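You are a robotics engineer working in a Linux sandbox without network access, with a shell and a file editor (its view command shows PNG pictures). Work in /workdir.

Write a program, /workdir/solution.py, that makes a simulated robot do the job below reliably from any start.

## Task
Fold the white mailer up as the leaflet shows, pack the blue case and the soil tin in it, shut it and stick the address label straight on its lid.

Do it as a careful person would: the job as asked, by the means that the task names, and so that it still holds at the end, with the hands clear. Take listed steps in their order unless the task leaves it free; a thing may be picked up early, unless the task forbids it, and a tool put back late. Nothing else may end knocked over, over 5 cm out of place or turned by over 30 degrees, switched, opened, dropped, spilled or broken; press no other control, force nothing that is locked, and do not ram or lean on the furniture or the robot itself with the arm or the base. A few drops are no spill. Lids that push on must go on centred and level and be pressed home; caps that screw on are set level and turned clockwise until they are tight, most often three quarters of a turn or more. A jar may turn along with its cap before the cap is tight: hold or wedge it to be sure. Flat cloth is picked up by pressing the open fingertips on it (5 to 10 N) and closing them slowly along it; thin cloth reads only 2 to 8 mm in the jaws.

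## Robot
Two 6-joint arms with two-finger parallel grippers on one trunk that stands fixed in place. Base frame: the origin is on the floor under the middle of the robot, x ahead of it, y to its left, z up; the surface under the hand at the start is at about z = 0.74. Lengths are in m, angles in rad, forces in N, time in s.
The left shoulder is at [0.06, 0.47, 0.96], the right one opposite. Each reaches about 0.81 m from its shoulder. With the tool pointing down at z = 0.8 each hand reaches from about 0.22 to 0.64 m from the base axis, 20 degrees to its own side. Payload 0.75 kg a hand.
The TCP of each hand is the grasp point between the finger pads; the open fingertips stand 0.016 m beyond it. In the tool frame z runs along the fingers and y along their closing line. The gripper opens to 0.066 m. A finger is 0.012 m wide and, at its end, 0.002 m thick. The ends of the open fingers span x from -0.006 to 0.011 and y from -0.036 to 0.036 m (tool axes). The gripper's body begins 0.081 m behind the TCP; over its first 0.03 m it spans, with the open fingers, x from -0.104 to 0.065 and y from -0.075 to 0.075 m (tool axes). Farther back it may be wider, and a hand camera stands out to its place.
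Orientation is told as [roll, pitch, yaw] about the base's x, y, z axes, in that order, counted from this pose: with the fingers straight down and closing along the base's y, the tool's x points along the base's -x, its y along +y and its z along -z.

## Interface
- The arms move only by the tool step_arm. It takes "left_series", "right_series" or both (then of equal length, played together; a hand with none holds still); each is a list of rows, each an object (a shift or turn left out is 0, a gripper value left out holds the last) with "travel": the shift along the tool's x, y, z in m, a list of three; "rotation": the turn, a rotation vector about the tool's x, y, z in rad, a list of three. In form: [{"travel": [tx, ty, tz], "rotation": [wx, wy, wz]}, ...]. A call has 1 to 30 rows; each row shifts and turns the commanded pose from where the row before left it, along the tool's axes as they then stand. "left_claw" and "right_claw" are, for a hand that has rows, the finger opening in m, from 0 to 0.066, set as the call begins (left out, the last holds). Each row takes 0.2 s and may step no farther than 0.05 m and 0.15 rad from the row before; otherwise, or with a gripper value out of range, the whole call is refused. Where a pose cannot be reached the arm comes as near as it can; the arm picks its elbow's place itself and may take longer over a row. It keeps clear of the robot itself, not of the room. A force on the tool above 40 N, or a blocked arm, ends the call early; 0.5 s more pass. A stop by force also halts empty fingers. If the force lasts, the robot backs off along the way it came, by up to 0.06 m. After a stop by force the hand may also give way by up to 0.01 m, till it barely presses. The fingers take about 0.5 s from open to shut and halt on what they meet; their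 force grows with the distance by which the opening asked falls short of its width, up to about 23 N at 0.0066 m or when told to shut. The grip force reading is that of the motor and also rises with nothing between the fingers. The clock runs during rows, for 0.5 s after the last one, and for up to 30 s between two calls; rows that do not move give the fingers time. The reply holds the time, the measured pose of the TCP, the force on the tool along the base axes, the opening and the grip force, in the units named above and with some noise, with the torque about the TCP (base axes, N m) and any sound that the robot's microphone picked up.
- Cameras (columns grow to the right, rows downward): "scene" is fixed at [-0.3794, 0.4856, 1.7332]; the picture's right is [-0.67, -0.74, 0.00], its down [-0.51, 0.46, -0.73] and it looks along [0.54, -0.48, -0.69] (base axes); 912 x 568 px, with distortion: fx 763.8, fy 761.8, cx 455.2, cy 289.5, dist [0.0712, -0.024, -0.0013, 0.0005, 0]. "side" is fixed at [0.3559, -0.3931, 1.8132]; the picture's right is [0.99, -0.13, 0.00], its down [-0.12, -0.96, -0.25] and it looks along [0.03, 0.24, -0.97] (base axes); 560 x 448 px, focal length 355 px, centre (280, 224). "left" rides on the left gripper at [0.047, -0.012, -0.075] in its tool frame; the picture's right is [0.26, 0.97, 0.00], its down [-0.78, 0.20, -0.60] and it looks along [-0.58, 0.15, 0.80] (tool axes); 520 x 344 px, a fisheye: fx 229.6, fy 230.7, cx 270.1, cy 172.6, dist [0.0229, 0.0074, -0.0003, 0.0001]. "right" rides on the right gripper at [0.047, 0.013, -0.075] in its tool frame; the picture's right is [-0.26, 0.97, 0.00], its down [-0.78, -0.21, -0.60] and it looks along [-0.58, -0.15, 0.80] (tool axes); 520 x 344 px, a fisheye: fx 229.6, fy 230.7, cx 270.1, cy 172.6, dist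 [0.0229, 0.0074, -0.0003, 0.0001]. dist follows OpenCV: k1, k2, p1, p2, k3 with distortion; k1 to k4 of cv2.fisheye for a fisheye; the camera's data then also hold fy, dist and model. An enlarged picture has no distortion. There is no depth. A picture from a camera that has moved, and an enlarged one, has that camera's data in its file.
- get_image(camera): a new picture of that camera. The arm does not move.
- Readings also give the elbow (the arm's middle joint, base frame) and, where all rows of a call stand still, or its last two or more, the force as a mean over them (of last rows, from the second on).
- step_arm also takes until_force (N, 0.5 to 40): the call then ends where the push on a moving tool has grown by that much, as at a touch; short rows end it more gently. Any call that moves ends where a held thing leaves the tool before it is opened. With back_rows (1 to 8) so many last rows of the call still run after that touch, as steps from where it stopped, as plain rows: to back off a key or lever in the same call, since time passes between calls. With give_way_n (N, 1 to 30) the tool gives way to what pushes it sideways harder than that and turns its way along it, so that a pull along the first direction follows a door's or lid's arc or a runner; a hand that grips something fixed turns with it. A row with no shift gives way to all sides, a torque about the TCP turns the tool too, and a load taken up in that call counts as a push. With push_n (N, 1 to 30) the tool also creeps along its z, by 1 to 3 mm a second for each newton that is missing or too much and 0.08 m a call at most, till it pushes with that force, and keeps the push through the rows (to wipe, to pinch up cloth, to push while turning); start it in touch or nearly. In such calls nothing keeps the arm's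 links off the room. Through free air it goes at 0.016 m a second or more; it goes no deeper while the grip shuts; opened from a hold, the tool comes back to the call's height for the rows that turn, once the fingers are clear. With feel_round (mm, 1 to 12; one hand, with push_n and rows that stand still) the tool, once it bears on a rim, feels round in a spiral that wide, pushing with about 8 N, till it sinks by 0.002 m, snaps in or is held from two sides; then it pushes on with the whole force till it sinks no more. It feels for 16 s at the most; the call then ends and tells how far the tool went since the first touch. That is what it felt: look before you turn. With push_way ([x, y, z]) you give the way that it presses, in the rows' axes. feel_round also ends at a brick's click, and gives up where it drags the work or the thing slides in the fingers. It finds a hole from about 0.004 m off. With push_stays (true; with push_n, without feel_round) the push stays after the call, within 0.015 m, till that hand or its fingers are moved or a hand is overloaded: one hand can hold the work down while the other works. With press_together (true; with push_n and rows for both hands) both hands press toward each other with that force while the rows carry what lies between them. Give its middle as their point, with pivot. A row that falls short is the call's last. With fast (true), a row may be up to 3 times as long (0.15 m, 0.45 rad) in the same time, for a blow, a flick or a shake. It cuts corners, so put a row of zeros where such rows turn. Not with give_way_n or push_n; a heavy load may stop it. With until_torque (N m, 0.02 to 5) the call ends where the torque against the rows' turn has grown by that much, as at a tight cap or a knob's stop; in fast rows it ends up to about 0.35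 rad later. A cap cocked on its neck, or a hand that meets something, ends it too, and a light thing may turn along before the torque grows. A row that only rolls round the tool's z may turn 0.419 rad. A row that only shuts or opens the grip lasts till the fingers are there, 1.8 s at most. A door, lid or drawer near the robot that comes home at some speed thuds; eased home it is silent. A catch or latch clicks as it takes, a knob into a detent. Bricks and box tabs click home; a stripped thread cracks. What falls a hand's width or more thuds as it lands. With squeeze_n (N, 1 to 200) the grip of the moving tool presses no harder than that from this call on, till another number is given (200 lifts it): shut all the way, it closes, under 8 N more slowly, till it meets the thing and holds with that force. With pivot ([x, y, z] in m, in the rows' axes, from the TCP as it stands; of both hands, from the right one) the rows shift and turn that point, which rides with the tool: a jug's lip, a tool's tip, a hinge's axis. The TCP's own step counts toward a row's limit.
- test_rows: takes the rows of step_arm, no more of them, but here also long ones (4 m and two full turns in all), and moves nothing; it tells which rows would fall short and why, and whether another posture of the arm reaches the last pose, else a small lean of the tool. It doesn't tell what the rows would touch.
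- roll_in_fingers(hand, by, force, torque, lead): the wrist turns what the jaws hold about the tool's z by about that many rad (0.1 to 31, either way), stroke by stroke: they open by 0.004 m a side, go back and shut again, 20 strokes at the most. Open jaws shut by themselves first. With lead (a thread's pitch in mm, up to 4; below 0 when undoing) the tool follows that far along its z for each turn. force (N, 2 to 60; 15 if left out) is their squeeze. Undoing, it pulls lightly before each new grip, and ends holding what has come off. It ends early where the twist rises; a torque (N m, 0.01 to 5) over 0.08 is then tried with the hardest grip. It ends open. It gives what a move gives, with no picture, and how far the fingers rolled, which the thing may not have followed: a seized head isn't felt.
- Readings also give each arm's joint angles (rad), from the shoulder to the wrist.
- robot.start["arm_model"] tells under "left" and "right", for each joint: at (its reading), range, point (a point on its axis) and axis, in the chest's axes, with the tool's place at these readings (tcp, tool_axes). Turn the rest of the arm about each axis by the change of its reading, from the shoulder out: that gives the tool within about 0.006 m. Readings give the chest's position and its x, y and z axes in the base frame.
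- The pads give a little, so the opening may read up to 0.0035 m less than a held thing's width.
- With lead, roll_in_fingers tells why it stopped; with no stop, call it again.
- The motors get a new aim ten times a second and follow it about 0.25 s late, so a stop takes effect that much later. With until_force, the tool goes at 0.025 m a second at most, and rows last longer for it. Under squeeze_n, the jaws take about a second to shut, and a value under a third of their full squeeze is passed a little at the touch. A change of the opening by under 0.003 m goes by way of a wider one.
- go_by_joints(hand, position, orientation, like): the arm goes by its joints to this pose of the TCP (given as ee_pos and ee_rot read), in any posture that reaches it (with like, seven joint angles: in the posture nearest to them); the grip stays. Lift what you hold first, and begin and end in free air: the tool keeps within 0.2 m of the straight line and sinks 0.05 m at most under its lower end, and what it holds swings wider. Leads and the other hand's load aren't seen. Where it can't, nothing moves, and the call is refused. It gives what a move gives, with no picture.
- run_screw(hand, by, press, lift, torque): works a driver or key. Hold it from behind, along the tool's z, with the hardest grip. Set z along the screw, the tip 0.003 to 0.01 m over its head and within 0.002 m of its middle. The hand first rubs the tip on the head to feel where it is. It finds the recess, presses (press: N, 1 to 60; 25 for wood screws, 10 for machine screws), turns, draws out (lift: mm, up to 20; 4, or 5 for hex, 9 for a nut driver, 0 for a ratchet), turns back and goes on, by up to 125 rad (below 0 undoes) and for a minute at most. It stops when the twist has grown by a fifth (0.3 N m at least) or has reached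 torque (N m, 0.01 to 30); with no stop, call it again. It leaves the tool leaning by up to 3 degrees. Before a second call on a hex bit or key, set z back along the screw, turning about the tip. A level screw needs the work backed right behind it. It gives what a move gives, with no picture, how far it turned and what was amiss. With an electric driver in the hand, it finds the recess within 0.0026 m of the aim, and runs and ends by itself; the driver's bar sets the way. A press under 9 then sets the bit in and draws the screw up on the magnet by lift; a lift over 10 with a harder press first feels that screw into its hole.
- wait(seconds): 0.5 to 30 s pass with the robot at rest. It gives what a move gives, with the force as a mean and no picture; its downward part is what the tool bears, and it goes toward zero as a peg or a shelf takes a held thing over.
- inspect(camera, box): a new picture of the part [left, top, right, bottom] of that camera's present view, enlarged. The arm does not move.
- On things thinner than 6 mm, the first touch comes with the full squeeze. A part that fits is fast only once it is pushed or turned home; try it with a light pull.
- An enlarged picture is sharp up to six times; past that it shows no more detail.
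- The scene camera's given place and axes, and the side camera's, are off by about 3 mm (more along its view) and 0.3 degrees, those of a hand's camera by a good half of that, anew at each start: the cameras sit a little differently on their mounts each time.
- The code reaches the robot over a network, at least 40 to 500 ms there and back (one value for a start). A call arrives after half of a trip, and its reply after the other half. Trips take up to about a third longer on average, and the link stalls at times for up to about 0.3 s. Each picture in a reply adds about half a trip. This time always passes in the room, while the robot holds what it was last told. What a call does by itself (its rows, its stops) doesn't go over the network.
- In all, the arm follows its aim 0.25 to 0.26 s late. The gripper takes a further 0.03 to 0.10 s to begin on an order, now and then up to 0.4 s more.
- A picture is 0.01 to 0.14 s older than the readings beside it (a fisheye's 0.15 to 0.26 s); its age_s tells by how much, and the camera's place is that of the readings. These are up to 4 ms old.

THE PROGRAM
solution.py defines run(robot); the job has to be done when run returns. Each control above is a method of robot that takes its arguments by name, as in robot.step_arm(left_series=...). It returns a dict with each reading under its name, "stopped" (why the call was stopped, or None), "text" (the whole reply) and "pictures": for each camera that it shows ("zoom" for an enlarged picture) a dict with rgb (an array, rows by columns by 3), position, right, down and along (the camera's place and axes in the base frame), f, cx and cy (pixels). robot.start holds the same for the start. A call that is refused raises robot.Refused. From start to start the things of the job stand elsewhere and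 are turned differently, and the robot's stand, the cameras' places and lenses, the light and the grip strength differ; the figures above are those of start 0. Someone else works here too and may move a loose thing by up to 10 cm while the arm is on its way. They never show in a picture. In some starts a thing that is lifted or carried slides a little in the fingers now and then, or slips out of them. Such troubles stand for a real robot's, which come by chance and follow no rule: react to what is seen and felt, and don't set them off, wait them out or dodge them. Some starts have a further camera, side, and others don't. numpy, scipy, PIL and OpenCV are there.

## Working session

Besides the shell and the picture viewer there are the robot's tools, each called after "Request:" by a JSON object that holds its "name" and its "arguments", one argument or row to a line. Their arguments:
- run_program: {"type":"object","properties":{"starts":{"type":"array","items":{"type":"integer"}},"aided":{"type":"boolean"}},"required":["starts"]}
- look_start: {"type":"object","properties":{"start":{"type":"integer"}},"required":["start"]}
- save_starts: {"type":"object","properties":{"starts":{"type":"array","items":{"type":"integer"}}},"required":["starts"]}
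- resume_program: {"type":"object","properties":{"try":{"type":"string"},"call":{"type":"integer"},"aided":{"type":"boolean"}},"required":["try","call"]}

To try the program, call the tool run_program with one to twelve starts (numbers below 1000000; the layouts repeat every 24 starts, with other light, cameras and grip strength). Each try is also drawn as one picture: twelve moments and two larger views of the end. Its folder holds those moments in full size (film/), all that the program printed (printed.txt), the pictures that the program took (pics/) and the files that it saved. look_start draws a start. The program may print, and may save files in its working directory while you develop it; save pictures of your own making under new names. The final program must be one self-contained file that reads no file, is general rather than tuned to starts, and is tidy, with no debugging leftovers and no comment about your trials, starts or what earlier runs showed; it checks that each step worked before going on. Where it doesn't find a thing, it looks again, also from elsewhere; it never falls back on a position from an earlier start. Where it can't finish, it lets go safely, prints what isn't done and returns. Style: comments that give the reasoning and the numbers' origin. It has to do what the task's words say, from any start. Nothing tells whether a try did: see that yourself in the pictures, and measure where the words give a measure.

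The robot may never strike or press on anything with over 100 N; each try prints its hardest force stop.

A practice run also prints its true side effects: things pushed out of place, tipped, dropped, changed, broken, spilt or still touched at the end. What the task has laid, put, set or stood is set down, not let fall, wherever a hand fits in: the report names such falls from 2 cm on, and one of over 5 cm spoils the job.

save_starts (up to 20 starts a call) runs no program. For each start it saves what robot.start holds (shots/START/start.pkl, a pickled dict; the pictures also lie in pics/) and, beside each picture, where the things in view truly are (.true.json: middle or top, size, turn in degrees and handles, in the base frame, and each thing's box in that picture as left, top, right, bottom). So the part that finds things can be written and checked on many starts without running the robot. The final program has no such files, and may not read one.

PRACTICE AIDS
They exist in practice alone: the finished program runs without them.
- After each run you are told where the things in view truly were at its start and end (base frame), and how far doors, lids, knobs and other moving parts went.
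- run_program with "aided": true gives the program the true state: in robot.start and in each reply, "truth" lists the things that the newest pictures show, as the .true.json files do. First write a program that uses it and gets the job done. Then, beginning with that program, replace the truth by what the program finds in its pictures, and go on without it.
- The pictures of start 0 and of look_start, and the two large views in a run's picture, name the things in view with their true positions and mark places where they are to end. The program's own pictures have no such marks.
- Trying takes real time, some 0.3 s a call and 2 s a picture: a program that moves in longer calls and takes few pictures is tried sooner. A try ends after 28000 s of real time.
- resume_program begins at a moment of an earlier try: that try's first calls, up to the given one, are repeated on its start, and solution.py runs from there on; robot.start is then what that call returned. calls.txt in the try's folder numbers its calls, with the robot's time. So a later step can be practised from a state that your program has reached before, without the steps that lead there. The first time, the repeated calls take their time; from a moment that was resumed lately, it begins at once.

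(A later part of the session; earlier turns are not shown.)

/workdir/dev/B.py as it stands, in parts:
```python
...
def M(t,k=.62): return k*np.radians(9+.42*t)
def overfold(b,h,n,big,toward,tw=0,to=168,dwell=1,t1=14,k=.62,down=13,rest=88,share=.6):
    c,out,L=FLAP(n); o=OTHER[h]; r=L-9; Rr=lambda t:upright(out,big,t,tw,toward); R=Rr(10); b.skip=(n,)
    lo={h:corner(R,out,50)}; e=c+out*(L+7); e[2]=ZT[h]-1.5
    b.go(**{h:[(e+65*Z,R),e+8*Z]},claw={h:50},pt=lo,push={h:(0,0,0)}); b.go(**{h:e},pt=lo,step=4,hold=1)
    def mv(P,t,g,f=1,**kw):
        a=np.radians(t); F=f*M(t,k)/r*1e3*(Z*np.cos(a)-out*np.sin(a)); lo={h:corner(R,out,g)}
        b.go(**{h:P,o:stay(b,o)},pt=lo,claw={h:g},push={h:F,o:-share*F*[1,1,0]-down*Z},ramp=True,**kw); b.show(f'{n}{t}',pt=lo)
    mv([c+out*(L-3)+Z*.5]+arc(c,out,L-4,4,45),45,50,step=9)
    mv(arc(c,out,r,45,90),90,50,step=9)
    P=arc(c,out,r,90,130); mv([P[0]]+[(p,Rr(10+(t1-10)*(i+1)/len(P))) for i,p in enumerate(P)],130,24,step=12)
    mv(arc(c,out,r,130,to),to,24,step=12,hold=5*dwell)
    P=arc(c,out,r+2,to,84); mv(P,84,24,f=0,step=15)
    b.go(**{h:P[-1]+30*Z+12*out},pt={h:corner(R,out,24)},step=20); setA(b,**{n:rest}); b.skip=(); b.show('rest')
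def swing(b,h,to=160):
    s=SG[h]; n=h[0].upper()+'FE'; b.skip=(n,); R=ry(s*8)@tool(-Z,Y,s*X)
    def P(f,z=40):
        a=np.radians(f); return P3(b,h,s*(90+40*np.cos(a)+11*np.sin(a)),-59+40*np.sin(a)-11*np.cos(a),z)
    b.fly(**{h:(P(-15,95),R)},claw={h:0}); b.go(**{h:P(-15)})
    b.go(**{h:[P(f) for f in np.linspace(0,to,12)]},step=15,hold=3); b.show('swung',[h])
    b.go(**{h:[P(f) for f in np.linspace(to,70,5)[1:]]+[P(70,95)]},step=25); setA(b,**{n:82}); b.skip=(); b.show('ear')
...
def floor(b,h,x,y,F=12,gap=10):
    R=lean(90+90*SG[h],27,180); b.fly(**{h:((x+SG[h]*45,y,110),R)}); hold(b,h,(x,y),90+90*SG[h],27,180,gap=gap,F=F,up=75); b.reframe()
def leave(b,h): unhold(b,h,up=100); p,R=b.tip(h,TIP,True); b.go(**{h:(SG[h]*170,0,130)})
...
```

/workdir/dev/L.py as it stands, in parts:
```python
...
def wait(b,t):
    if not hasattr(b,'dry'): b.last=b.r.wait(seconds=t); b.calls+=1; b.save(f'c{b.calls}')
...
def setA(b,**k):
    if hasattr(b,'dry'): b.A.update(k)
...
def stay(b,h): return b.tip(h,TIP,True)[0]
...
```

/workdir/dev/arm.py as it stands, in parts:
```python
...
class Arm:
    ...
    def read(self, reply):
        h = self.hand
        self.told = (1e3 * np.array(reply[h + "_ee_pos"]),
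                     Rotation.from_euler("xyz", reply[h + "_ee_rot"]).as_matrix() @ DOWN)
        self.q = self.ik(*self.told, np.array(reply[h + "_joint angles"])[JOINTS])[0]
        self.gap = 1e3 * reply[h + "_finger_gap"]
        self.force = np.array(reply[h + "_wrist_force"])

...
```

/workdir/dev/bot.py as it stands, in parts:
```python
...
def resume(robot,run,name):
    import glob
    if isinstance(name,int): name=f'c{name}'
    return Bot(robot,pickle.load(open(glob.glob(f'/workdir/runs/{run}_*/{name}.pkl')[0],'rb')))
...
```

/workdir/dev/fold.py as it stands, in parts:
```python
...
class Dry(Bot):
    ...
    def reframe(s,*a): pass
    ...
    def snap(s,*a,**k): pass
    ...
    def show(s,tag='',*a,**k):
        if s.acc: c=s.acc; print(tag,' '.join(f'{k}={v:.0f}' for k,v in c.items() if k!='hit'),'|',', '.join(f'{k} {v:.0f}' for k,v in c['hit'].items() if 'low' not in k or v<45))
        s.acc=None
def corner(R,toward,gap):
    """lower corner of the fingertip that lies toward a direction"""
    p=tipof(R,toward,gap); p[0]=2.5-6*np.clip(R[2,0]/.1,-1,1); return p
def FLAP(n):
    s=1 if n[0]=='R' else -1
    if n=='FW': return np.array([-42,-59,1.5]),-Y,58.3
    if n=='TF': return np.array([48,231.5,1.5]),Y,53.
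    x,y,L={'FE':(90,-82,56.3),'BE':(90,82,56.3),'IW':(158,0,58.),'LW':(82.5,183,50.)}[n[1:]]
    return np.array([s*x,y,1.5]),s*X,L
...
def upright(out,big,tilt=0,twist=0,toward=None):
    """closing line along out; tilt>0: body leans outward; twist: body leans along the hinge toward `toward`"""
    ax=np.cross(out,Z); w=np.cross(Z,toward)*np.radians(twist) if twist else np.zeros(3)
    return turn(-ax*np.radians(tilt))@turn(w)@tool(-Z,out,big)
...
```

Request:
{"name": "run_program", "arguments": {
  "starts": [14,0,1,2,3,4]
}}

```text
start 14: the program ran to its end; ended at 28 s after 10 calls; force stops 0; side effects: none; picture: runs/046_start14/film.png
truly, at the start (base frame, m): white mailer middle [0.324, 0.005, 0.741], turned -89.0 degrees; blue case middle [0.468, -0.297, 0.757], turned 19.0 degrees; white mailer inside top [0.328, 0.005, 0.743], turned -89.0 degrees; soil tin middle [0.494, -0.37, 0.757], turned 19.0 degrees; address label middle [0.312, 0.359, 0.815], turned -76.0 degrees; white mailer left outer wall middle [0.322, 0.127, 0.741], turned to -0.0 degrees (shut 90.0, open 0.0); white mailer left back ear middle [0.409, 0.122, 0.741], turned to 0.0 degrees (shut 90.0, open 0.0); white mailer back wall middle [0.412, 0.006, 0.741], turned to -0.0 degrees (shut 90.0, open 0.0); white mailer left wall top middle [0.322, 0.16, 0.741], turned to 0.0 degrees (shut 90.0, open 0.0); white mailer left front ear middle [0.235, 0.12, 0.741], turned to -0.0 degrees (shut 90.0, open 0.0); white mailer front wall middle [0.236, 0.003, 0.741], turned to 0.0 degrees (shut 90.0, open 0.0); white mailer left inner wall middle [0.321, 0.191, 0.741], turned to 0.0 degrees (shut 90.0, open 0.0); white mailer left lid wing middle [0.498, 0.111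, 0.741], turned to 0.0 degrees (shut 90.0, open 0.0); white mailer lid middle [0.498, 0.007, 0.741], turned to -0.0 degrees (shut 90.0, open 0.0); white mailer right outer wall middle [0.325, -0.118, 0.741], turned to -0.0 degrees (shut 90.0, open 0.0); white mailer right back ear middle [0.412, -0.11, 0.741], turned to 0.0 degrees (shut 90.0, open 0.0)
truly, at the end (base frame, m): white mailer middle [0.324, 0.005, 0.741], turned -89.0 degrees; blue case middle [0.468, -0.297, 0.757], turned 19.0 degrees; white mailer inside top [0.328, 0.005, 0.743], turned -89.0 degrees; soil tin middle [0.494, -0.37, 0.757], turned 19.0 degrees; address label middle [0.312, 0.359, 0.815], turned -76.0 degrees; white mailer left outer wall middle [0.322, 0.127, 0.741], turned to -0.0 degrees (shut 90.0, open 0.0); white mailer left back ear middle [0.409, 0.122, 0.741], turned to 0.0 degrees (shut 90.0, open 0.0); white mailer back wall middle [0.412, 0.006, 0.741], turned to -0.0 degrees (shut 90.0, open 0.0); white mailer left wall top middle [0.322, 0.16, 0.741], turned to 0.0 degrees (shut 90.0, open 0.0); white mailer left front ear middle [0.235, 0.12, 0.741], turned to -0.0 degrees (shut 90.0, open 0.0); white mailer front wall middle [0.236, 0.003, 0.741], turned to 0.0 degrees (shut 90.0, open 0.0); white mailer left inner wall middle [0.321, 0.191, 0.741], turned to 0.0 degrees (shut 90.0, open 0.0); white mailer left lid wing middle [0.498, 0.111, 0.741], turned to 0.0 degrees (shut 90.0, open 0.0); white mailer lid middle [0.498, 0.007, 0.741], turned to -0.0 degrees (shut 90.0, open 0.0); white mailer right outer wall middle [0.325, -0.118, 0.741], turned to -0.0 degrees (shut 90.0, open 0.0); white mailer right back ear middle [0.412, -0.11, 0.741], turned to 0.0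 degrees (shut 90.0, open 0.0)
truly, parts that move: white mailer left outer wall turns from 90 (shut) to 0 (open) degrees: -0 at the start, -0 to -0 on the way, -0 at the end; white mailer left back ear turns from 90 (shut) to 0 (open) degrees: 0 at the start, 0 to 0 on the way, 0 at the end; white mailer back wall turns from 90 (shut) to 0 (open) degrees: -0 at the start, -0 to -0 on the way, -0 at the end; white mailer left wall top turns from 90 (shut) to 0 (open) degrees: 0 at the start, 0 to 0 on the way, 0 at the end; white mailer left front ear turns from 90 (shut) to 0 (open) degrees: -0 at the start, -0 to -0 on the way, -0 at the end; white mailer front wall turns from 90 (shut) to 0 (open) degrees: 0 at the start, 0 to 0 on the way, 0 at the end; white mailer left inner wall turns from 90 (shut) to 0 (open) degrees: 0 at the start, 0 to 0 on the way, 0 at the end; white mailer left lid wing turns from 90 (shut) to 0 (open) degrees: 0 at the start, 0 to 0 on the way, 0 at the end
8209 28.3 26.4 5.3 6.7

start 0: the program ran to its end; ended at 12 s after 10 calls; force stops 0; side effects: none; picture: runs/046_start0/film.png
truly, at the start (base frame, m): white mailer middle [0.439, -0.11, 0.741], turned 46.0 degrees; blue case middle [0.405, -0.456, 0.757], turned -154.0 degrees; white mailer inside top [0.436, -0.107, 0.743], turned 46.0 degrees; soil tin middle [0.371, -0.386, 0.757], turned -154.0 degrees; address label middle [0.311, 0.242, 0.815], turned -68.0 degrees; white mailer lid middle [0.314, 0.012, 0.741], turned to -0.0 degrees (shut 90.0, open 0.0); white mailer back wall middle [0.376, -0.048, 0.741], turned to -0.0 degrees (shut 90.0, open 0.0); white mailer right lid wing middle [0.385, 0.087, 0.741], turned to 0.0 degrees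 (shut 90.0, open 0.0); white mailer right back ear middle [0.458, 0.034, 0.741], turned to 0.0 degrees (shut 90.0, open 0.0); white mailer tuck flap middle [0.255, 0.07, 0.741], turned to -0.0 degrees (shut 90.0, open 0.0); white mailer left lid wing middle [0.241, -0.061, 0.741], turned to 0.0 degrees (shut 90.0, open 0.0); white mailer left back ear middle [0.296, -0.132, 0.741], turned to 0.0 degrees (shut 90.0, open 0.0); outgoing samples board middle [0.384, -0.413, 0.744], turned -154.0 degrees; white mailer right outer wall middle [0.524, -0.022, 0.741], turned to -0.0 degrees (shut 90.0, open 0.0); white mailer left inner wall middle [0.308, -0.244, 0.741], turned to 0.0 degrees (shut 90.0, open 0.0); white mailer right wall top middle [0.547, 0.001, 0.741], turned to 0.0 degrees (shut 90.0, open 0.0)
truly, at the end (base frame, m): white mailer middle [0.439, -0.11, 0.741], turned 46.0 degrees; blue case middle [0.405, -0.456, 0.757], turned -154.0 degrees; white mailer inside top [0.436, -0.107, 0.743], turned 46.0 degrees; soil tin middle [0.371, -0.386, 0.757], turned -154.0 degrees; address label middle [0.311, 0.242, 0.815], turned -68.0 degrees; white mailer lid middle [0.314, 0.012, 0.741], turned to -0.0 degrees (shut 90.0, open 0.0); white mailer back wall middle [0.376, -0.048, 0.741], turned to -0.0 degrees (shut 90.0, open 0.0); white mailer right lid wing middle [0.385, 0.087, 0.741], turned to 0.0 degrees (shut 90.0, open 0.0); white mailer tuck flap middle [0.255, 0.07, 0.741], turned to -0.0 degrees (shut 90.0, open 0.0); white mailer right back ear middle [0.458, 0.034, 0.741], turned to 0.0 degrees (shut 90.0, open 0.0); outgoing samples board middle [0.384, -0.413, 0.744], turned -154.0 degrees; white mailer left lid wing middle [0.241, -0.061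, 0.741], turned to 0.0 degrees (shut 90.0, open 0.0); white mailer left inner wall middle [0.308, -0.244, 0.741], turned to 0.0 degrees (shut 90.0, open 0.0); white mailer left back ear middle [0.296, -0.132, 0.741], turned to 0.0 degrees (shut 90.0, open 0.0); white mailer left wall top middle [0.331, -0.221, 0.741], turned to 0.0 degrees (shut 90.0, open 0.0); white mailer left front ear middle [0.42, -0.254, 0.741], turned to -0.0 degrees (shut 90.0, open 0.0)
truly, parts that move: white mailer lid turns from 90 (shut) to 0 (open) degrees: -0 at the start, -0 to -0 on the way, -0 at the end; white mailer back wall turns from 90 (shut) to 0 (open) degrees: -0 at the start, -0 to -0 on the way, -0 at the end; white mailer right lid wing turns from 90 (shut) to 0 (open) degrees: 0 at the start, 0 to 0 on the way, 0 at the end; white mailer right back ear turns from 90 (shut) to 0 (open) degrees: 0 at the start, 0 to 0 on the way, 0 at the end; white mailer tuck flap turns from 90 (shut) to 0 (open) degrees: -0 at the start, -0 to -0 on the way, -0 at the end; white mailer left lid wing turns from 90 (shut) to 0 (open) degrees: 0 at the start, 0 to 0 on the way, 0 at the end; white mailer left back ear turns from 90 (shut) to 0 (open) degrees: 0 at the start, 0 to 0 on the way, 0 at the end; white mailer right outer wall turns from 90 (shut) to 0 (open) degrees: -0 at the start, -0 to -0 on the way, -0 at the end
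8257 12.7 10.8 4.5 4.8

start 1: the program ran to its end; ended at 30 s after 10 calls; force stops 0; side effects: none; picture: runs/046_start1/film.png
truly, at the start (base frame, m): white mailer middle [0.341, -0.037, 0.741], turned -111.0 degrees; blue case middle [0.585, -0.362, 0.757], turned -108.0 degrees; white mailer inside top [0.345, -0.038, 0.743], turned -111.0 degrees; soil tin middle [0.511, -0.339, 0.757], turned -108.0 degrees; address label middle [0.329, 0.293, 0.815], turned -81.0 degrees; white mailer left outer wall middle [0.384, 0.078, 0.741], turned to -0.0 degrees (shut 90.0, open 0.0); white mailer left front ear middle [0.301, 0.102, 0.741], turned to -0.0 degrees (shut 90.0, open 0.0); white mailer left wall top middle [0.396, 0.108, 0.741], turned to 0.0 degrees (shut 90.0, open 0.0); white mailer left inner wall middle [0.407, 0.138, 0.741], turned to 0.0 degrees (shut 90.0, open 0.0); white mailer front wall middle [0.259, -0.006, 0.741], turned to 0.0 degrees (shut 90.0, open 0.0); white mailer left back ear middle [0.463, 0.041, 0.741], turned to 0.0 degrees (shut 90.0, open 0.0); white mailer back wall middle [0.424, -0.068, 0.741], turned to -0.0 degrees (shut 90.0, open 0.0); label feeder middle [0.369, 0.299, 0.777], turned -81.0 degrees; white mailer left lid wing middle [0.542, -0.002, 0.741], turned to 0.0 degrees (shut 90.0, open 0.0); white mailer right front ear middle [0.219, -0.115, 0.741], turned to -0.0 degrees (shut 90.0, open 0.0); white mailer right outer wall middle [0.298, -0.151, 0.741], turned to -0.0 degrees (shut 90.0, open 0.0)
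truly, at the end (base frame, m): white mailer middle [0.341, -0.037, 0.741], turned -111.0 degrees; blue case middle [0.585, -0.362, 0.757], turned -108.0 degrees; white mailer inside top [0.345, -0.038, 0.743], turned -111.0 degrees; soil tin middle [0.511, -0.339, 0.757], turned -108.0 degrees; address label middle [0.329, 0.293, 0.815], turned -81.0 degrees; white mailer left outer wall middle [0.384, 0.078, 0.741], turned to -0.0 degrees (shut 90.0, open 0.0); white mailer left front ear middle [0.301, 0.102, 0.741], turned to -0.0 degrees (shut 90.0, open 0.0); white mailer left wall top middle [0.396, 0.108, 0.741], turned to 0.0 degrees (shut 90.0, open 0.0); white mailer left inner wall middle [0.407, 0.138, 0.741], turned to 0.0 degrees (shut 90.0, open 0.0); white mailer front wall middle [0.259, -0.006, 0.741], turned to 0.0 degrees (shut 90.0, open 0.0); white mailer left back ear middle [0.463, 0.041, 0.741], turned to 0.0 degrees (shut 90.0, open 0.0); white mailer back wall middle [0.424, -0.068, 0.741], turned to -0.0 degrees (shut 90.0, open 0.0); label feeder middle [0.369, 0.299, 0.777], turned -81.0 degrees; white mailer left lid wing middle [0.542, -0.002, 0.741], turned to 0.0 degrees (shut 90.0, open 0.0); white mailer right back ear middle [0.381, -0.176, 0.741], turned to 0.0 degrees (shut 90.0, open 0.0); white mailer right front ear middle [0.219, -0.115, 0.741], turned to -0.0 degrees (shut 90.0, open 0.0)
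truly, parts that move: white mailer left outer wall turns from 90 (shut) to 0 (open) degrees: -0 at the start, -0 to -0 on the way, -0 at the end; white mailer left front ear turns from 90 (shut) to 0 (open) degrees: -0 at the start, -0 to -0 on the way, -0 at the end; white mailer left wall top turns from 90 (shut) to 0 (open) degrees: 0 at the start, 0 to 0 on the way, 0 at the end; white mailer left inner wall turns from 90 (shut) to 0 (open) degrees: 0 at the start, 0 to 0 on the way, 0 at the end; white mailer front wall turns from 90 (shut) to 0 (open) degrees: 0 at the start, 0 to 0 on the way, 0 at the end; white mailer left back ear turns from 90 (shut) to 0 (open) degrees: 0 at the start, 0 to 0 on the way, 0 at the end; white mailer back wall turns from 90 (shut) to 0 (open) degrees: -0 at the start, -0 to -0 on the way, -0 at the end; white mailer left lid wing turns from 90 (shut) to 0 (open) degrees: 0 at the start, 0 to 0 on the way, 0 at the end
8208 31.6 27.1 7.0 7.5

start 2: the program ran to its end; ended at 33 s after 10 calls; force stops 0; side effects: none; picture: runs/046_start2/film.png
truly, at the start (base frame, m): white mailer middle [0.312, -0.183, 0.741], turned -88.0 degrees; blue case middle [0.51, -0.519, 0.757], turned -162.0 degrees; white mailer inside top [0.316, -0.183, 0.743], turned -88.0 degrees; soil tin middle [0.486, -0.445, 0.757], turned -162.0 degrees; address label middle [0.337, 0.205, 0.815], turned -96.0 degrees; white mailer left inner wall middle [0.307, 0.004, 0.741], turned to 0.0 degrees (shut 90.0, open 0.0); white mailer left wall top middle [0.308, -0.028, 0.741], turned to 0.0 degrees (shut 90.0, open 0.0); white mailer left outer wall middle [0.309, -0.06, 0.741], turned to -0.0 degrees (shut 90.0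, open 0.0); white mailer left front ear middle [0.222, -0.069, 0.741], turned to -0.0 degrees (shut 90.0, open 0.0); white mailer left back ear middle [0.395, -0.064, 0.741], turned to 0.0 degrees (shut 90.0, open 0.0); label feeder middle [0.378, 0.201, 0.777], turned -96.0 degrees; white mailer front wall middle [0.225, -0.185, 0.741], turned to 0.0 degrees (shut 90.0, open 0.0); white mailer right inner wall middle [0.318, -0.369, 0.741], turned to 0.0 degrees (shut 90.0, open 0.0); white mailer left lid wing middle [0.485, -0.074, 0.741], turned to 0.0 degrees (shut 90.0, open 0.0); white mailer back wall middle [0.401, -0.18, 0.741], turned to -0.0 degrees (shut 90.0, open 0.0); white mailer right wall top middle [0.317, -0.338, 0.741], turned to 0.0 degrees (shut 90.0, open 0.0)
truly, at the end (base frame, m): white mailer middle [0.312, -0.183, 0.741], turned -88.0 degrees; blue case middle [0.51, -0.519, 0.757], turned -162.0 degrees; white mailer inside top [0.316, -0.183, 0.743], turned -88.0 degrees; soil tin middle [0.486, -0.445, 0.757], turned -162.0 degrees; address label middle [0.337, 0.205, 0.815], turned -96.0 degrees; white mailer left inner wall middle [0.307, 0.004, 0.741], turned to 0.0 degrees (shut 90.0, open 0.0); white mailer left wall top middle [0.308, -0.028, 0.741], turned to 0.0 degrees (shut 90.0, open 0.0); white mailer left outer wall middle [0.309, -0.06, 0.741], turned to -0.0 degrees (shut 90.0, open 0.0); white mailer left front ear middle [0.222, -0.069, 0.741], turned to -0.0 degrees (shut 90.0, open 0.0); white mailer left back ear middle [0.395, -0.064, 0.741], turned to 0.0 degrees (shut 90.0, open 0.0); label feeder middle [0.378, 0.201, 0.777], turned -96.0 degrees; white mailer front wall middle [0.225, -0.185, 0.741], turned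 to 0.0 degrees (shut 90.0, open 0.0); white mailer right inner wall middle [0.318, -0.369, 0.741], turned to 0.0 degrees (shut 90.0, open 0.0); white mailer left lid wing middle [0.485, -0.074, 0.741], turned to 0.0 degrees (shut 90.0, open 0.0); white mailer back wall middle [0.401, -0.18, 0.741], turned to -0.0 degrees (shut 90.0, open 0.0); white mailer right wall top middle [0.317, -0.338, 0.741], turned to 0.0 degrees (shut 90.0, open 0.0)
truly, parts that move: white mailer left inner wall turns from 90 (shut) to 0 (open) degrees: 0 at the start, 0 to 0 on the way, 0 at the end; white mailer left wall top turns from 90 (shut) to 0 (open) degrees: 0 at the start, 0 to 0 on the way, 0 at the end; white mailer left outer wall turns from 90 (shut) to 0 (open) degrees: -0 at the start, -0 to -0 on the way, -0 at the end; white mailer left front ear turns from 90 (shut) to 0 (open) degrees: -0 at the start, -0 to -0 on the way, -0 at the end; white mailer left back ear turns from 90 (shut) to 0 (open) degrees: 0 at the start, 0 to 0 on the way, 0 at the end; white mailer front wall turns from 90 (shut) to 0 (open) degrees: 0 at the start, 0 to 0 on the way, 0 at the end; white mailer right inner wall turns from 90 (shut) to 0 (open) degrees: 0 at the start, 0 to 0 on the way, 0 at the end; white mailer left lid wing turns from 90 (shut) to 0 (open) degrees: 0 at the start, 0 to 0 on the way, 0 at the end
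8211 33.9 27.9 7.2 7.7

start 3: the program ran to its end; ended at 27 s after 10 calls; force stops 0; side effects: none; picture: runs/046_start3/film.png
truly, at the start (base frame, m): white mailer middle [0.341, -0.035, 0.741], turned -88.0 degrees; blue case middle [0.56, -0.356, 0.757], turned 145.0 degrees; white mailer inside top [0.345, -0.035, 0.743], turned -88.0 degrees; soil tin middle [0.605, -0.292, 0.757], turned 145.0 degrees; address label middle [0.365, 0.363, 0.815], turned -86.0 degrees; white mailer left outer wall middle [0.337, 0.087, 0.741], turned to -0.0 degrees (shut 90.0, open 0.0); white mailer left wall top middle [0.336, 0.12, 0.741], turned to 0.0 degrees (shut 90.0, open 0.0); white mailer left inner wall middle [0.335, 0.152, 0.741], turned to 0.0 degrees (shut 90.0, open 0.0); white mailer left back ear middle [0.424, 0.083, 0.741], turned to 0.0 degrees (shut 90.0, open 0.0); white mailer left front ear middle [0.251, 0.078, 0.741], turned to -0.0 degrees (shut 90.0, open 0.0); white mailer back wall middle [0.429, -0.033, 0.741], turned to -0.0 degrees (shut 90.0, open 0.0); white mailer front wall middle [0.253, -0.038, 0.741], turned to -0.0 degrees (shut 90.0, open 0.0); white mailer left lid wing middle [0.513, 0.073, 0.741], turned to 0.0 degrees (shut 90.0, open 0.0); white mailer lid middle [0.515, -0.03, 0.741], turned to -0.0 degrees (shut 90.0, open 0.0); white mailer right outer wall middle [0.344, -0.158, 0.741], turned to -0.0 degrees (shut 90.0, open 0.0); white mailer right back ear middle [0.431, -0.149, 0.741], turned to 0.0 degrees (shut 90.0, open 0.0)
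truly, at the end (base frame, m): white mailer middle [0.341, -0.035, 0.741], turned -88.0 degrees; blue case middle [0.56, -0.356, 0.757], turned 145.0 degrees; white mailer inside top [0.345, -0.035, 0.743], turned -88.0 degrees; soil tin middle [0.605, -0.292, 0.757], turned 145.0 degrees; address label middle [0.365, 0.363, 0.815], turned -86.0 degrees; white mailer left outer wall middle [0.337, 0.087, 0.741], turned to -0.0 degrees (shut 90.0, open 0.0); white mailer left wall top middle [0.336, 0.12, 0.741], turned to 0.0 degrees (shut 90.0, open 0.0); white mailer left back ear middle [0.424, 0.083, 0.741], turned to 0.0 degrees (shut 90.0, open 0.0); white mailer left inner wall middle [0.335, 0.152, 0.741], turned to 0.0 degrees (shut 90.0, open 0.0); white mailer left front ear middle [0.251, 0.078, 0.741], turned to -0.0 degrees (shut 90.0, open 0.0); white mailer back wall middle [0.429, -0.033, 0.741], turned to -0.0 degrees (shut 90.0, open 0.0); white mailer front wall middle [0.253, -0.038, 0.741], turned to -0.0 degrees (shut 90.0, open 0.0); white mailer left lid wing middle [0.513, 0.073, 0.741], turned to 0.0 degrees (shut 90.0, open 0.0); white mailer lid middle [0.515, -0.03, 0.741], turned to -0.0 degrees (shut 90.0, open 0.0); white mailer right outer wall middle [0.344, -0.158, 0.741], turned to -0.0 degrees (shut 90.0, open 0.0); white mailer right back ear middle [0.431, -0.149, 0.741], turned to 0.0 degrees (shut 90.0, open 0.0)
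truly, parts that move: white mailer left outer wall turns from 90 (shut) to 0 (open) degrees: -0 at the start, -0 to -0 on the way, -0 at the end; white mailer left wall top turns from 90 (shut) to 0 (open) degrees: 0 at the start, 0 to 0 on the way, 0 at the end; white mailer left inner wall turns from 90 (shut) to 0 (open) degrees: 0 at the start, 0 to 0 on the way, 0 at the end; white mailer left back ear turns from 90 (shut) to 0 (open) degrees: 0 at the start, 0 to 0 on the way, 0 at the end; white mailer left front ear turns from 90 (shut) to 0 (open) degrees: -0 at the start, -0 to -0 on the way, -0 at the end; white mailer back wall turns from 90 (shut) to 0 (open) degrees: -0 at the start, -0 to -0 on the way, -0 at the end; white mailer front wall turns from 90 (shut) to 0 (open) degrees: -0 at the start, -0 to -0 on the way, -0 at the end; white mailer left lid wing turns from 90 (shut) to 0 (open) degrees: 0 at the start, 0 to 0 on the way, 0 at the end
8261 29.8 26.4 4.8 5.0

start 4: the program ran to its end; ended at 28 s after 10 calls; force stops 0; side effects: none; picture: runs/046_start4/film.png
truly, at the start (base frame, m): white mailer middle [0.388, 0.128, 0.741], turned -88.0 degrees; blue case middle [0.563, -0.176, 0.757], turned 39.0 degrees; white mailer inside top [0.392, 0.128, 0.743], turned -88.0 degrees; soil tin middle [0.612, -0.237, 0.757], turned 39.0 degrees; address label middle [0.352, 0.433, 0.815], turned -61.0 degrees; white mailer left outer wall middle [0.383, 0.25, 0.741], turned to -0.0 degrees (shut 90.0, open 0.0); white mailer left wall top middle [0.382, 0.283, 0.741], turned to 0.0 degrees (shut 90.0, open 0.0); white mailer left inner wall middle [0.38, 0.314, 0.741], turned to 0.0 degrees (shut 90.0, open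 0.0); white mailer left back ear middle [0.47, 0.247, 0.741], turned to 0.0 degrees (shut 90.0, open 0.0); white mailer left front ear middle [0.296, 0.24, 0.741], turned to -0.0 degrees (shut 90.0, open 0.0); label feeder middle [0.387, 0.453, 0.777], turned -61.0 degrees; white mailer back wall middle [0.476, 0.131, 0.741], turned to -0.0 degrees (shut 90.0, open 0.0); white mailer left lid wing middle [0.559, 0.238, 0.741], turned to 0.0 degrees (shut 90.0, open 0.0); white mailer front wall middle [0.3, 0.124, 0.741], turned to 0.0 degrees (shut 90.0, open 0.0); white mailer lid middle [0.562, 0.135, 0.741], turned to -0.0 degrees (shut 90.0, open 0.0); white mailer right outer wall middle [0.392, 0.006, 0.741], turned to -0.0 degrees (shut 90.0, open 0.0)
truly, at the end (base frame, m): white mailer middle [0.388, 0.128, 0.741], turned -88.0 degrees; blue case middle [0.563, -0.176, 0.757], turned 39.0 degrees; white mailer inside top [0.392, 0.128, 0.743], turned -88.0 degrees; soil tin middle [0.612, -0.237, 0.757], turned 39.0 degrees; address label middle [0.352, 0.433, 0.815], turned -61.0 degrees; white mailer left outer wall middle [0.383, 0.25, 0.741], turned to -0.0 degrees (shut 90.0, open 0.0); white mailer left wall top middle [0.382, 0.283, 0.741], turned to 0.0 degrees (shut 90.0, open 0.0); white mailer left inner wall middle [0.38, 0.314, 0.741], turned to 0.0 degrees (shut 90.0, open 0.0); white mailer left back ear middle [0.47, 0.247, 0.741], turned to 0.0 degrees (shut 90.0, open 0.0); white mailer left front ear middle [0.296, 0.24, 0.741], turned to -0.0 degrees (shut 90.0, open 0.0); label feeder middle [0.387, 0.453, 0.777], turned -61.0 degrees; white mailer back wall middle [0.476, 0.131, 0.741], turned to -0.0 degrees (shut 90.0, open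 0.0); white mailer left lid wing middle [0.559, 0.238, 0.741], turned to 0.0 degrees (shut 90.0, open 0.0); white mailer front wall middle [0.3, 0.124, 0.741], turned to 0.0 degrees (shut 90.0, open 0.0); white mailer lid middle [0.562, 0.135, 0.741], turned to -0.0 degrees (shut 90.0, open 0.0); white mailer right back ear middle [0.479, 0.015, 0.741], turned to 0.0 degrees (shut 90.0, open 0.0)
truly, parts that move: white mailer left outer wall turns from 90 (shut) to 0 (open) degrees: -0 at the start, -0 to -0 on the way, -0 at the end; white mailer left wall top turns from 90 (shut) to 0 (open) degrees: 0 at the start, 0 to 0 on the way, 0 at the end; white mailer left inner wall turns from 90 (shut) to 0 (open) degrees: 0 at the start, 0 to 0 on the way, 0 at the end; white mailer left back ear turns from 90 (shut) to 0 (open) degrees: 0 at the start, 0 to 0 on the way, 0 at the end; white mailer left front ear turns from 90 (shut) to 0 (open) degrees: -0 at the start, -0 to -0 on the way, -0 at the end; white mailer back wall turns from 90 (shut) to 0 (open) degrees: -0 at the start, -0 to -0 on the way, -0 at the end; white mailer left lid wing turns from 90 (shut) to 0 (open) degrees: 0 at the start, 0 to 0 on the way, 0 at the end; white mailer front wall turns from 90 (shut) to 0 (open) degrees: 0 at the start, 0 to 0 on the way, 0 at the end
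8210 30.3 26.5 6.2 7.1
```

```bash
cd /workdir
python - <<'E'
import re
s=open('dev/B.py').read()
a=s.index('def overfold');b=s.index('def swing')
s=s[:a]+'''def overfold(b,h,n,big,toward,tw=0,to=168,dwell=1,t1=14,k=.28,down=13,rest=88,share=.6):
    c,out,L=FLAP(n); o=OTHER[h]; r=43; Rr=lambda t:upright(out,big,t,tw,toward); R=Rr(10); b.skip=(n,)
    lo={h:corner(R,out,50)}; e=c+out*(L+7); e[2]=ZT[h]-1.5
    b.go(**{h:[(e+65*Z,R),e+8*Z]},claw={h:50},pt=lo,push={h:(0,0,0)}); b.go(**{h:e},pt=lo,step=4,hold=1)
    def mv(P,t,g,f=1,**kw):
        a=np.radians(t); F=f*M(t,k)/r*1e3*(Z*np.cos(a)-out*np.sin(a)); lo={h:corner(R,out,g)}
        b.go(**{h:P,o:stay(b,o)},pt=lo,claw={h:g},push={h:F,o:-share*F*[1,1,0]-down*Z},ramp=True,**kw); b.show(f'{n}{t}',pt=lo)
    mv([c+out*(L-3)+Z*.5]+arc(c,out,L-4,4,35),35,50,step=9)
    mv([c+out*28+Z*37,c+Z*r],90,50,step=9)
    P=arc(c,out,r,90,130); mv([P[0]]+[(p,Rr(10+(t1-10)*(i+1)/len(P))) for i,p in enumerate(P)],130,26,step=12)
    mv(arc(c,out,r,130,to),to,26,step=12,hold=5*dwell)
    P=arc(c,out,r+2,to,80); mv(P,80,26,f=0,step=15)
    b.go(**{h:P[-1]+30*Z+12*out},pt={h:corner(R,out,26)},step=20); setA(b,**{n:rest}); b.skip=(); b.show('rest')
'''+s[b:]
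open('dev/B.py','w').write(s)
E
cat > solution.py <<'E'
from sys import path; path.insert(0,'/workdir/dev')
from B import *
def run(robot):
    b=resume(robot,'045',68)
    overfold(b,'left','FW',-X,-X,12); b.reframe(); b.snap(size=200)
    swing(b,'left'); b.go(left=(-170,-20,130)); leave(b,'right')
    floor(b,'left',-32,5); swing(b,'right'); b.go(right=(170,-20,130)); leave(b,'left'); b.show('stage2'); b.snap(size=200)
E
sed -n 60,72p runs/045_start14/calls.txt | cut -c1-150
```

```text
60 112.3 s step_arm
61 114.3 s step_arm
62 116.9 s step_arm
63 117.9 s step_arm
64 120.4 s step_arm
65 121.4 s step_arm
66 124.4 s step_arm
67 126.1 s step_arm
68 127.5 s step_arm
69 129.1 s step_arm
70 130.3 s step_arm
71 133.0 s step_arm
72 135.2 s step_arm
```

Request:
{"name": "resume_program", "arguments": {
  "try": "045_start14",
  "call": 68,
  "aided": true
}}

```text
start 14: the program ran to its end; ended at 172 s after 27 calls; force stops 0; side effects: none; picture: runs/047_start14/film.png
truly, at the start (base frame, m): white mailer middle [0.324, 0.005, 0.741], turned -89.0 degrees; blue case middle [0.468, -0.297, 0.757], turned 19.0 degrees; white mailer inside top [0.328, 0.005, 0.743], turned -89.0 degrees; soil tin middle [0.494, -0.37, 0.757], turned 19.0 degrees; address label middle [0.312, 0.359, 0.815], turned -76.0 degrees; white mailer left outer wall middle [0.322, 0.127, 0.741], turned to -0.0 degrees (shut 90.0, open 0.0); white mailer left back ear middle [0.409, 0.122, 0.741], turned to 0.0 degrees (shut 90.0, open 0.0); white mailer back wall middle [0.412, 0.006, 0.741], turned to -0.0 degrees (shut 90.0, open 0.0); white mailer left wall top middle [0.322, 0.16, 0.741], turned to 0.0 degrees (shut 90.0, open 0.0); white mailer left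 front ear middle [0.235, 0.12, 0.741], turned to -0.0 degrees (shut 90.0, open 0.0); white mailer front wall middle [0.236, 0.003, 0.741], turned to 0.0 degrees (shut 90.0, open 0.0); white mailer left inner wall middle [0.321, 0.191, 0.741], turned to 0.0 degrees (shut 90.0, open 0.0); white mailer left lid wing middle [0.498, 0.111, 0.741], turned to 0.0 degrees (shut 90.0, open 0.0); white mailer lid middle [0.498, 0.007, 0.741], turned to -0.0 degrees (shut 90.0, open 0.0); white mailer right outer wall middle [0.325, -0.118, 0.741], turned to -0.0 degrees (shut 90.0, open 0.0); white mailer right back ear middle [0.412, -0.11, 0.741], turned to 0.0 degrees (shut 90.0, open 0.0)
truly, at the end (base frame, m): white mailer middle [0.39, -0.002, 0.741], turned -91.0 degrees; blue case middle [0.468, -0.297, 0.757], turned 19.0 degrees; white mailer inside top [0.394, -0.002, 0.743], turned -91.0 degrees; soil tin middle [0.494, -0.37, 0.757], turned 19.0 degrees; address label middle [0.312, 0.359, 0.815], turned -76.0 degrees; white mailer left inner wall middle [0.391, 0.184, 0.746], turned to 8.2 degrees (shut 90.0, open 0.0); white mailer right inner wall middle [0.388, -0.188, 0.747], turned to 10.7 degrees (shut 90.0, open 0.0); white mailer left wall top middle [0.391, 0.153, 0.742], turned to 0.4 degrees (shut 90.0, open 0.0); white mailer right wall top middle [0.388, -0.157, 0.742], turned to 0.5 degrees (shut 90.0, open 0.0); white mailer left outer wall middle [0.391, 0.12, 0.742], turned to 0.1 degrees (shut 90.0, open 0.0); white mailer right outer wall middle [0.388, -0.125, 0.742], turned to 0.1 degrees (shut 90.0, open 0.0); white mailer right front ear middle [0.303, -0.117, 0.748], turned to 0.1 degrees (shut 90.0, open 0.0); white mailer left back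 ear middle [0.477, 0.089, 0.768], turned to 85.3 degrees (shut 90.0, open 0.0); white mailer left front ear middle [0.305, 0.115, 0.748], turned to 0.0 degrees (shut 90.0, open 0.0); white mailer right back ear middle [0.475, -0.094, 0.768], turned to 87.3 degrees (shut 90.0, open 0.0); label feeder middle [0.352, 0.368, 0.777], turned -76.0 degrees
truly, parts that move: white mailer left outer wall turns from 90 (shut) to 0 (open) degrees: -0 at the start, -0.2 to 0.4 on the way, 0.1 at the end; white mailer left back ear turns from 90 (shut) to 0 (open) degrees: 0 at the start, 0 to 167 on the way, 85.3 at the end; white mailer back wall turns from 90 (shut) to 0 (open) degrees: -0 at the start, -0 to -0 on the way, 0 at the end; white mailer left wall top turns from 90 (shut) to 0 (open) degrees: 0 at the start, 0 to 9.1 on the way, 0.4 at the end; white mailer left front ear turns from 90 (shut) to 0 (open) degrees: -0 at the start, -0 to -0 on the way, 0 at the end; white mailer front wall turns from 90 (shut) to 0 (open) degrees: 0 at the start, 0 to 37.9 on the way, 14 at the end; white mailer left inner wall turns from 90 (shut) to 0 (open) degrees: 0 at the start, 0 to 29.5 on the way, 8.2 at the end; white mailer left lid wing turns from 90 (shut) to 0 (open) degrees: 0 at the start, 0 to 0.1 on the way, 0.1 at the end
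71 t132.6 FW35 | l [-41 -107  31] e[1 -4 -2] F[0 -3 -4] g50.2 | r [35 15 6] e[1 -1 0] F[0 0 16] g9.9 || box[0 2 1]-90 FW=33 RBE=87 RIW=11 LBE=85
72 t134.4 FW90 | l [-49 -40 47] e[-7 19 3] F[-3 -2 0] g49.7 | r [36 16 6] e[1 0 0] F[-1 3 14] g9.9 || box[0 4 1]-91 RBE=87 FW=14 LBE=85 RIW=11
73 t136.1 FW130 | l [-53 -16 32] e[-11 15 -3] F[-2 -2 1] g25.7 | r [36 16 6] e[1 0 0] F[1 0 23] g9.9 || box[0 4 1]-91 RBE=87 FW=14 LBE=85 LIW=8
  !! hands 10 table 53
74 t138.6 FW168 | l [-51 -9  3] e[-9 8 -8] F[-2 -1 7] g25.5 | r [35 16 6] e[1 0 -1] F[7 -5 27] g9.9 || box[-1 4 1]-91 RBE=87 FW=14 LBE=85 LIW=8
75 t141.0 FW80 | l [-41 -67 44] e[1 0 -2] F[3 2 -2] g25.7 | r [36 16 6] e[1 0 0] F[-1 -1 14] g9.9 || box[-1 4 1]-91 FW=14 RBE=87 RIW=11 LBE=85
76 t142.2 rest | l [-35 -66 77] e[1 -1 -3] F[2 1 -2] g25.7 | r [36 16 6] e[1 0 0] F[-1 -1 14] g9.9 || box[-1 4 1]-91 RBE=87 FW=14 RIW=11 LBE=85
80 t148.3 swung | l [-54 -35 40] e[2 0 0] F[-3 -2 1] g0.0 || box[1 0 1]-91 RBE=87 FW=14 LBE=85 LIW=8
81 t150.4 ear | l [-113 -24  93] e[1 1 -2] F[0 0 -2] g0.0 | r [36 13 6] e[1 0 0] F[-2 -1 16] g9.9 || box[1 0 1]-91 RBE=87 FW=14 LIW=8 LBE=85
90 t165.3 swung | r [56 -34 39] e[0 1 -1] F[3 -2 1] g0.0 || box[0 0 1]-91 FW=14 LBE=85 RBE=87 RIW=11
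91 t167.4 ear | l [-28  4  5] e[0 -1 -1] F[-6 -6 21] g9.9 | r [115 -22 94] e[1 3 -2] F[0 0 -2] g0.0 || box[0 1 1]-91 FW=14 LBE=85 RIW=11 RBE=87
94 t171.8 stage2 | l [-169  0 129] e[1 0 -1] F[2 3 -1] g9.9 | r [171 -22 129] e[1 -2 -1] F[-2 1 -1] g0.0 || box[0 1 1]-91 LIW=8 RIW=11 LBE=85 RBE=87
```

```bash
cd /workdir; python - <<'E'
s=open('dev/B.py').read()
s=s.replace("""    mv([c+out*(L-3)+Z*.5]+arc(c,out,L-4,4,35),35,50,step=9)
    mv([c+out*28+Z*37,c+Z*r],90,50,step=9)
""","""    U=lambda t:c+out*(L*np.cos(np.radians(t))-9)+Z*max(ZT[h]-3,L*np.sin(np.radians(t))-11)
    mv([U(t) for t in (10,20,30,40,50)],50,50,step=9)
    mv([U(60)]+arc(c,out,r,63,90),90,50,step=9)
""")
open('dev/B.py','w').write(s)
E
```

```text
(no output)
```

Request:
{"name": "resume_program", "arguments": {
  "try": "045_start14",
  "call": 68,
  "aided": true
}}

```text
start 14: the program ran to its end; ended at 138 s after 6 calls; force stops 1, the hardest at 41 N; side effects: post box front is still touched; picture: runs/048_start14/film.png
truly, at the start (base frame, m): white mailer middle [0.324, 0.005, 0.741], turned -89.0 degrees; blue case middle [0.468, -0.297, 0.757], turned 19.0 degrees; white mailer inside top [0.328, 0.005, 0.743], turned -89.0 degrees; soil tin middle [0.494, -0.37, 0.757], turned 19.0 degrees; address label middle [0.312, 0.359, 0.815], turned -76.0 degrees; white mailer left outer wall middle [0.322, 0.127, 0.741], turned to -0.0 degrees (shut 90.0, open 0.0); white mailer left back ear middle [0.409, 0.122, 0.741], turned to 0.0 degrees (shut 90.0, open 0.0); white mailer back wall middle [0.412, 0.006, 0.741], turned to -0.0 degrees (shut 90.0, open 0.0); white mailer left wall top middle [0.322, 0.16, 0.741], turned to 0.0 degrees (shut 90.0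, open 0.0); white mailer left front ear middle [0.235, 0.12, 0.741], turned to -0.0 degrees (shut 90.0, open 0.0); white mailer front wall middle [0.236, 0.003, 0.741], turned to 0.0 degrees (shut 90.0, open 0.0); white mailer left inner wall middle [0.321, 0.191, 0.741], turned to 0.0 degrees (shut 90.0, open 0.0); white mailer left lid wing middle [0.498, 0.111, 0.741], turned to 0.0 degrees (shut 90.0, open 0.0); white mailer lid middle [0.498, 0.007, 0.741], turned to -0.0 degrees (shut 90.0, open 0.0); white mailer right outer wall middle [0.325, -0.118, 0.741], turned to -0.0 degrees (shut 90.0, open 0.0); white mailer right back ear middle [0.412, -0.11, 0.741], turned to 0.0 degrees (shut 90.0, open 0.0)
truly, at the end (base frame, m): white mailer middle [0.393, -0.004, 0.741], turned -92.0 degrees; blue case middle [0.468, -0.297, 0.757], turned 19.0 degrees; white mailer inside top [0.397, -0.004, 0.743], turned -92.0 degrees; soil tin middle [0.494, -0.37, 0.757], turned 19.0 degrees; address label middle [0.312, 0.359, 0.815], turned -76.0 degrees; white mailer front wall middle [0.357, -0.002, 0.758], turned to 143.8 degrees (shut 90.0, open 0.0); white mailer left front ear middle [0.355, 0.112, 0.765], turned to -20.8 degrees (shut 90.0, open 0.0); white mailer right outer wall middle [0.388, -0.126, 0.742], turned to 0.3 degrees (shut 90.0, open 0.0); white mailer right back ear middle [0.476, -0.098, 0.768], turned to 87.2 degrees (shut 90.0, open 0.0); white mailer back wall middle [0.481, -0.007, 0.741], turned to 0.0 degrees (shut 90.0, open 0.0); white mailer right front ear middle [0.346, -0.116, 0.765], turned to -20.8 degrees (shut 90.0, open 0.0); white mailer left outer wall middle [0.398, 0.119, 0.742], turned to 0.4 degrees (shut 90.0, open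 0.0); white mailer right wall top middle [0.387, -0.158, 0.742], turned to 0.5 degrees (shut 90.0, open 0.0); white mailer left back ear middle [0.483, 0.085, 0.768], turned to 85.3 degrees (shut 90.0, open 0.0); white mailer left wall top middle [0.399, 0.151, 0.742], turned to 0.3 degrees (shut 90.0, open 0.0); white mailer right inner wall middle [0.386, -0.19, 0.748], turned to 10.7 degrees (shut 90.0, open 0.0)
truly, parts that move: white mailer left outer wall turns from 90 (shut) to 0 (open) degrees: -0 at the start, -0 to 0.4 on the way, 0.4 at the end; white mailer left back ear turns from 90 (shut) to 0 (open) degrees: 0 at the start, 0 to 85.4 on the way, 85.3 at the end; white mailer back wall turns from 90 (shut) to 0 (open) degrees: -0 at the start, -0 to -0 on the way, 0 at the end; white mailer left wall top turns from 90 (shut) to 0 (open) degrees: 0 at the start, 0 to 0.4 on the way, 0.3 at the end; white mailer left front ear turns from 90 (shut) to 0 (open) degrees: -0 at the start, -21.1 to -0 on the way, -20.8 at the end; white mailer front wall turns from 90 (shut) to 0 (open) degrees: 0 at the start, 0 to 143.8 on the way, 143.8 at the end; white mailer left inner wall turns from 90 (shut) to 0 (open) degrees: 0 at the start, 0 to 0 on the way, 0 at the end; white mailer left lid wing turns from 90 (shut) to 0 (open) degrees: 0 at the start, 0 to 0 on the way, 0 at the end
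71 t133.2 FW50 | l [-42 -92 32] e[0 -4 -3] F[-2 -4 -3] g50.4 | r [36 16 6] e[1 0 0] F[-1 2 15] g9.9 || box[0 3 1]-90 FW=50 RBE=87 RIW=11 LBE=85
72 t134.9 FW90 | l [-41 -58 44] e[1 1 0] F[-2 -7 -1] g50.4 | r [36 16 6] e[1 0 0] F[2 0 23] g9.9 || box[0 3 1]-90 FW=90 RBE=87 LBE=85 RIW=11
73 t136.5 FW130 | l [-44 -27 33] e[-2 4 -1] F[-1 -6 3] g26.8 | r [35 16 6] e[1 0 -1] F[1 2 24] g9.9 || box[0 4 1]-90 FW=134 RBE=87 LBE=85 RIW=11
  !! hands 10 table 53
STOP stopped in row 5 (left hand): the force on the tool passed its limit at 41 N (the readings are from after the stop); the commanded pose is now the measured one
74 t138.2 stopped | l [-35 -2 33] e[0 0 0] F[1 1 4] g28.3 | r [38 19 6] e[0 0 0] F[1 0 1] g9.9 || box[3 8 1]-92 FW=144 LFE=-21 RBE=87 RFE=-21 LBE=85 RIW=11
```

```bash
cd /workdir
cat > solution.py <<'E'
from sys import path; path.insert(0,'/workdir/dev')
from B import *
def run(robot):
    b=resume(robot,'048',73); h,o='left','right'
    c,out,L=FLAP('FW'); R=b.tip(h,TIP,True)[1]; lo={h:corner(R,out,26)}
    def mv(P,t,f=1,**kw):
        a=np.radians(t); F=f*M(t,.28)/43*1e3*(Z*np.cos(a)-out*np.sin(a))
        b.go(**{h:P,o:stay(b,o)},pt=lo,push={h:F,o:-.6*F*[1,1,0]-13*Z},ramp=True,**kw); b.show(f'FW{t}',pt=lo)
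    mv(arc(c,out,43,130,138),138,step=5,hold=2)
    for T in (3,12,30):
        wait(b,T); b.show('dwell',pt=lo)
        mv(arc(c,out,43,138,60),60,f=0,step=12,hold=1)
        if T<30: mv(arc(c,out,43,60,138),138,step=9,hold=2)
    b.snap(size=200)
E
```

```text
(no output)
```

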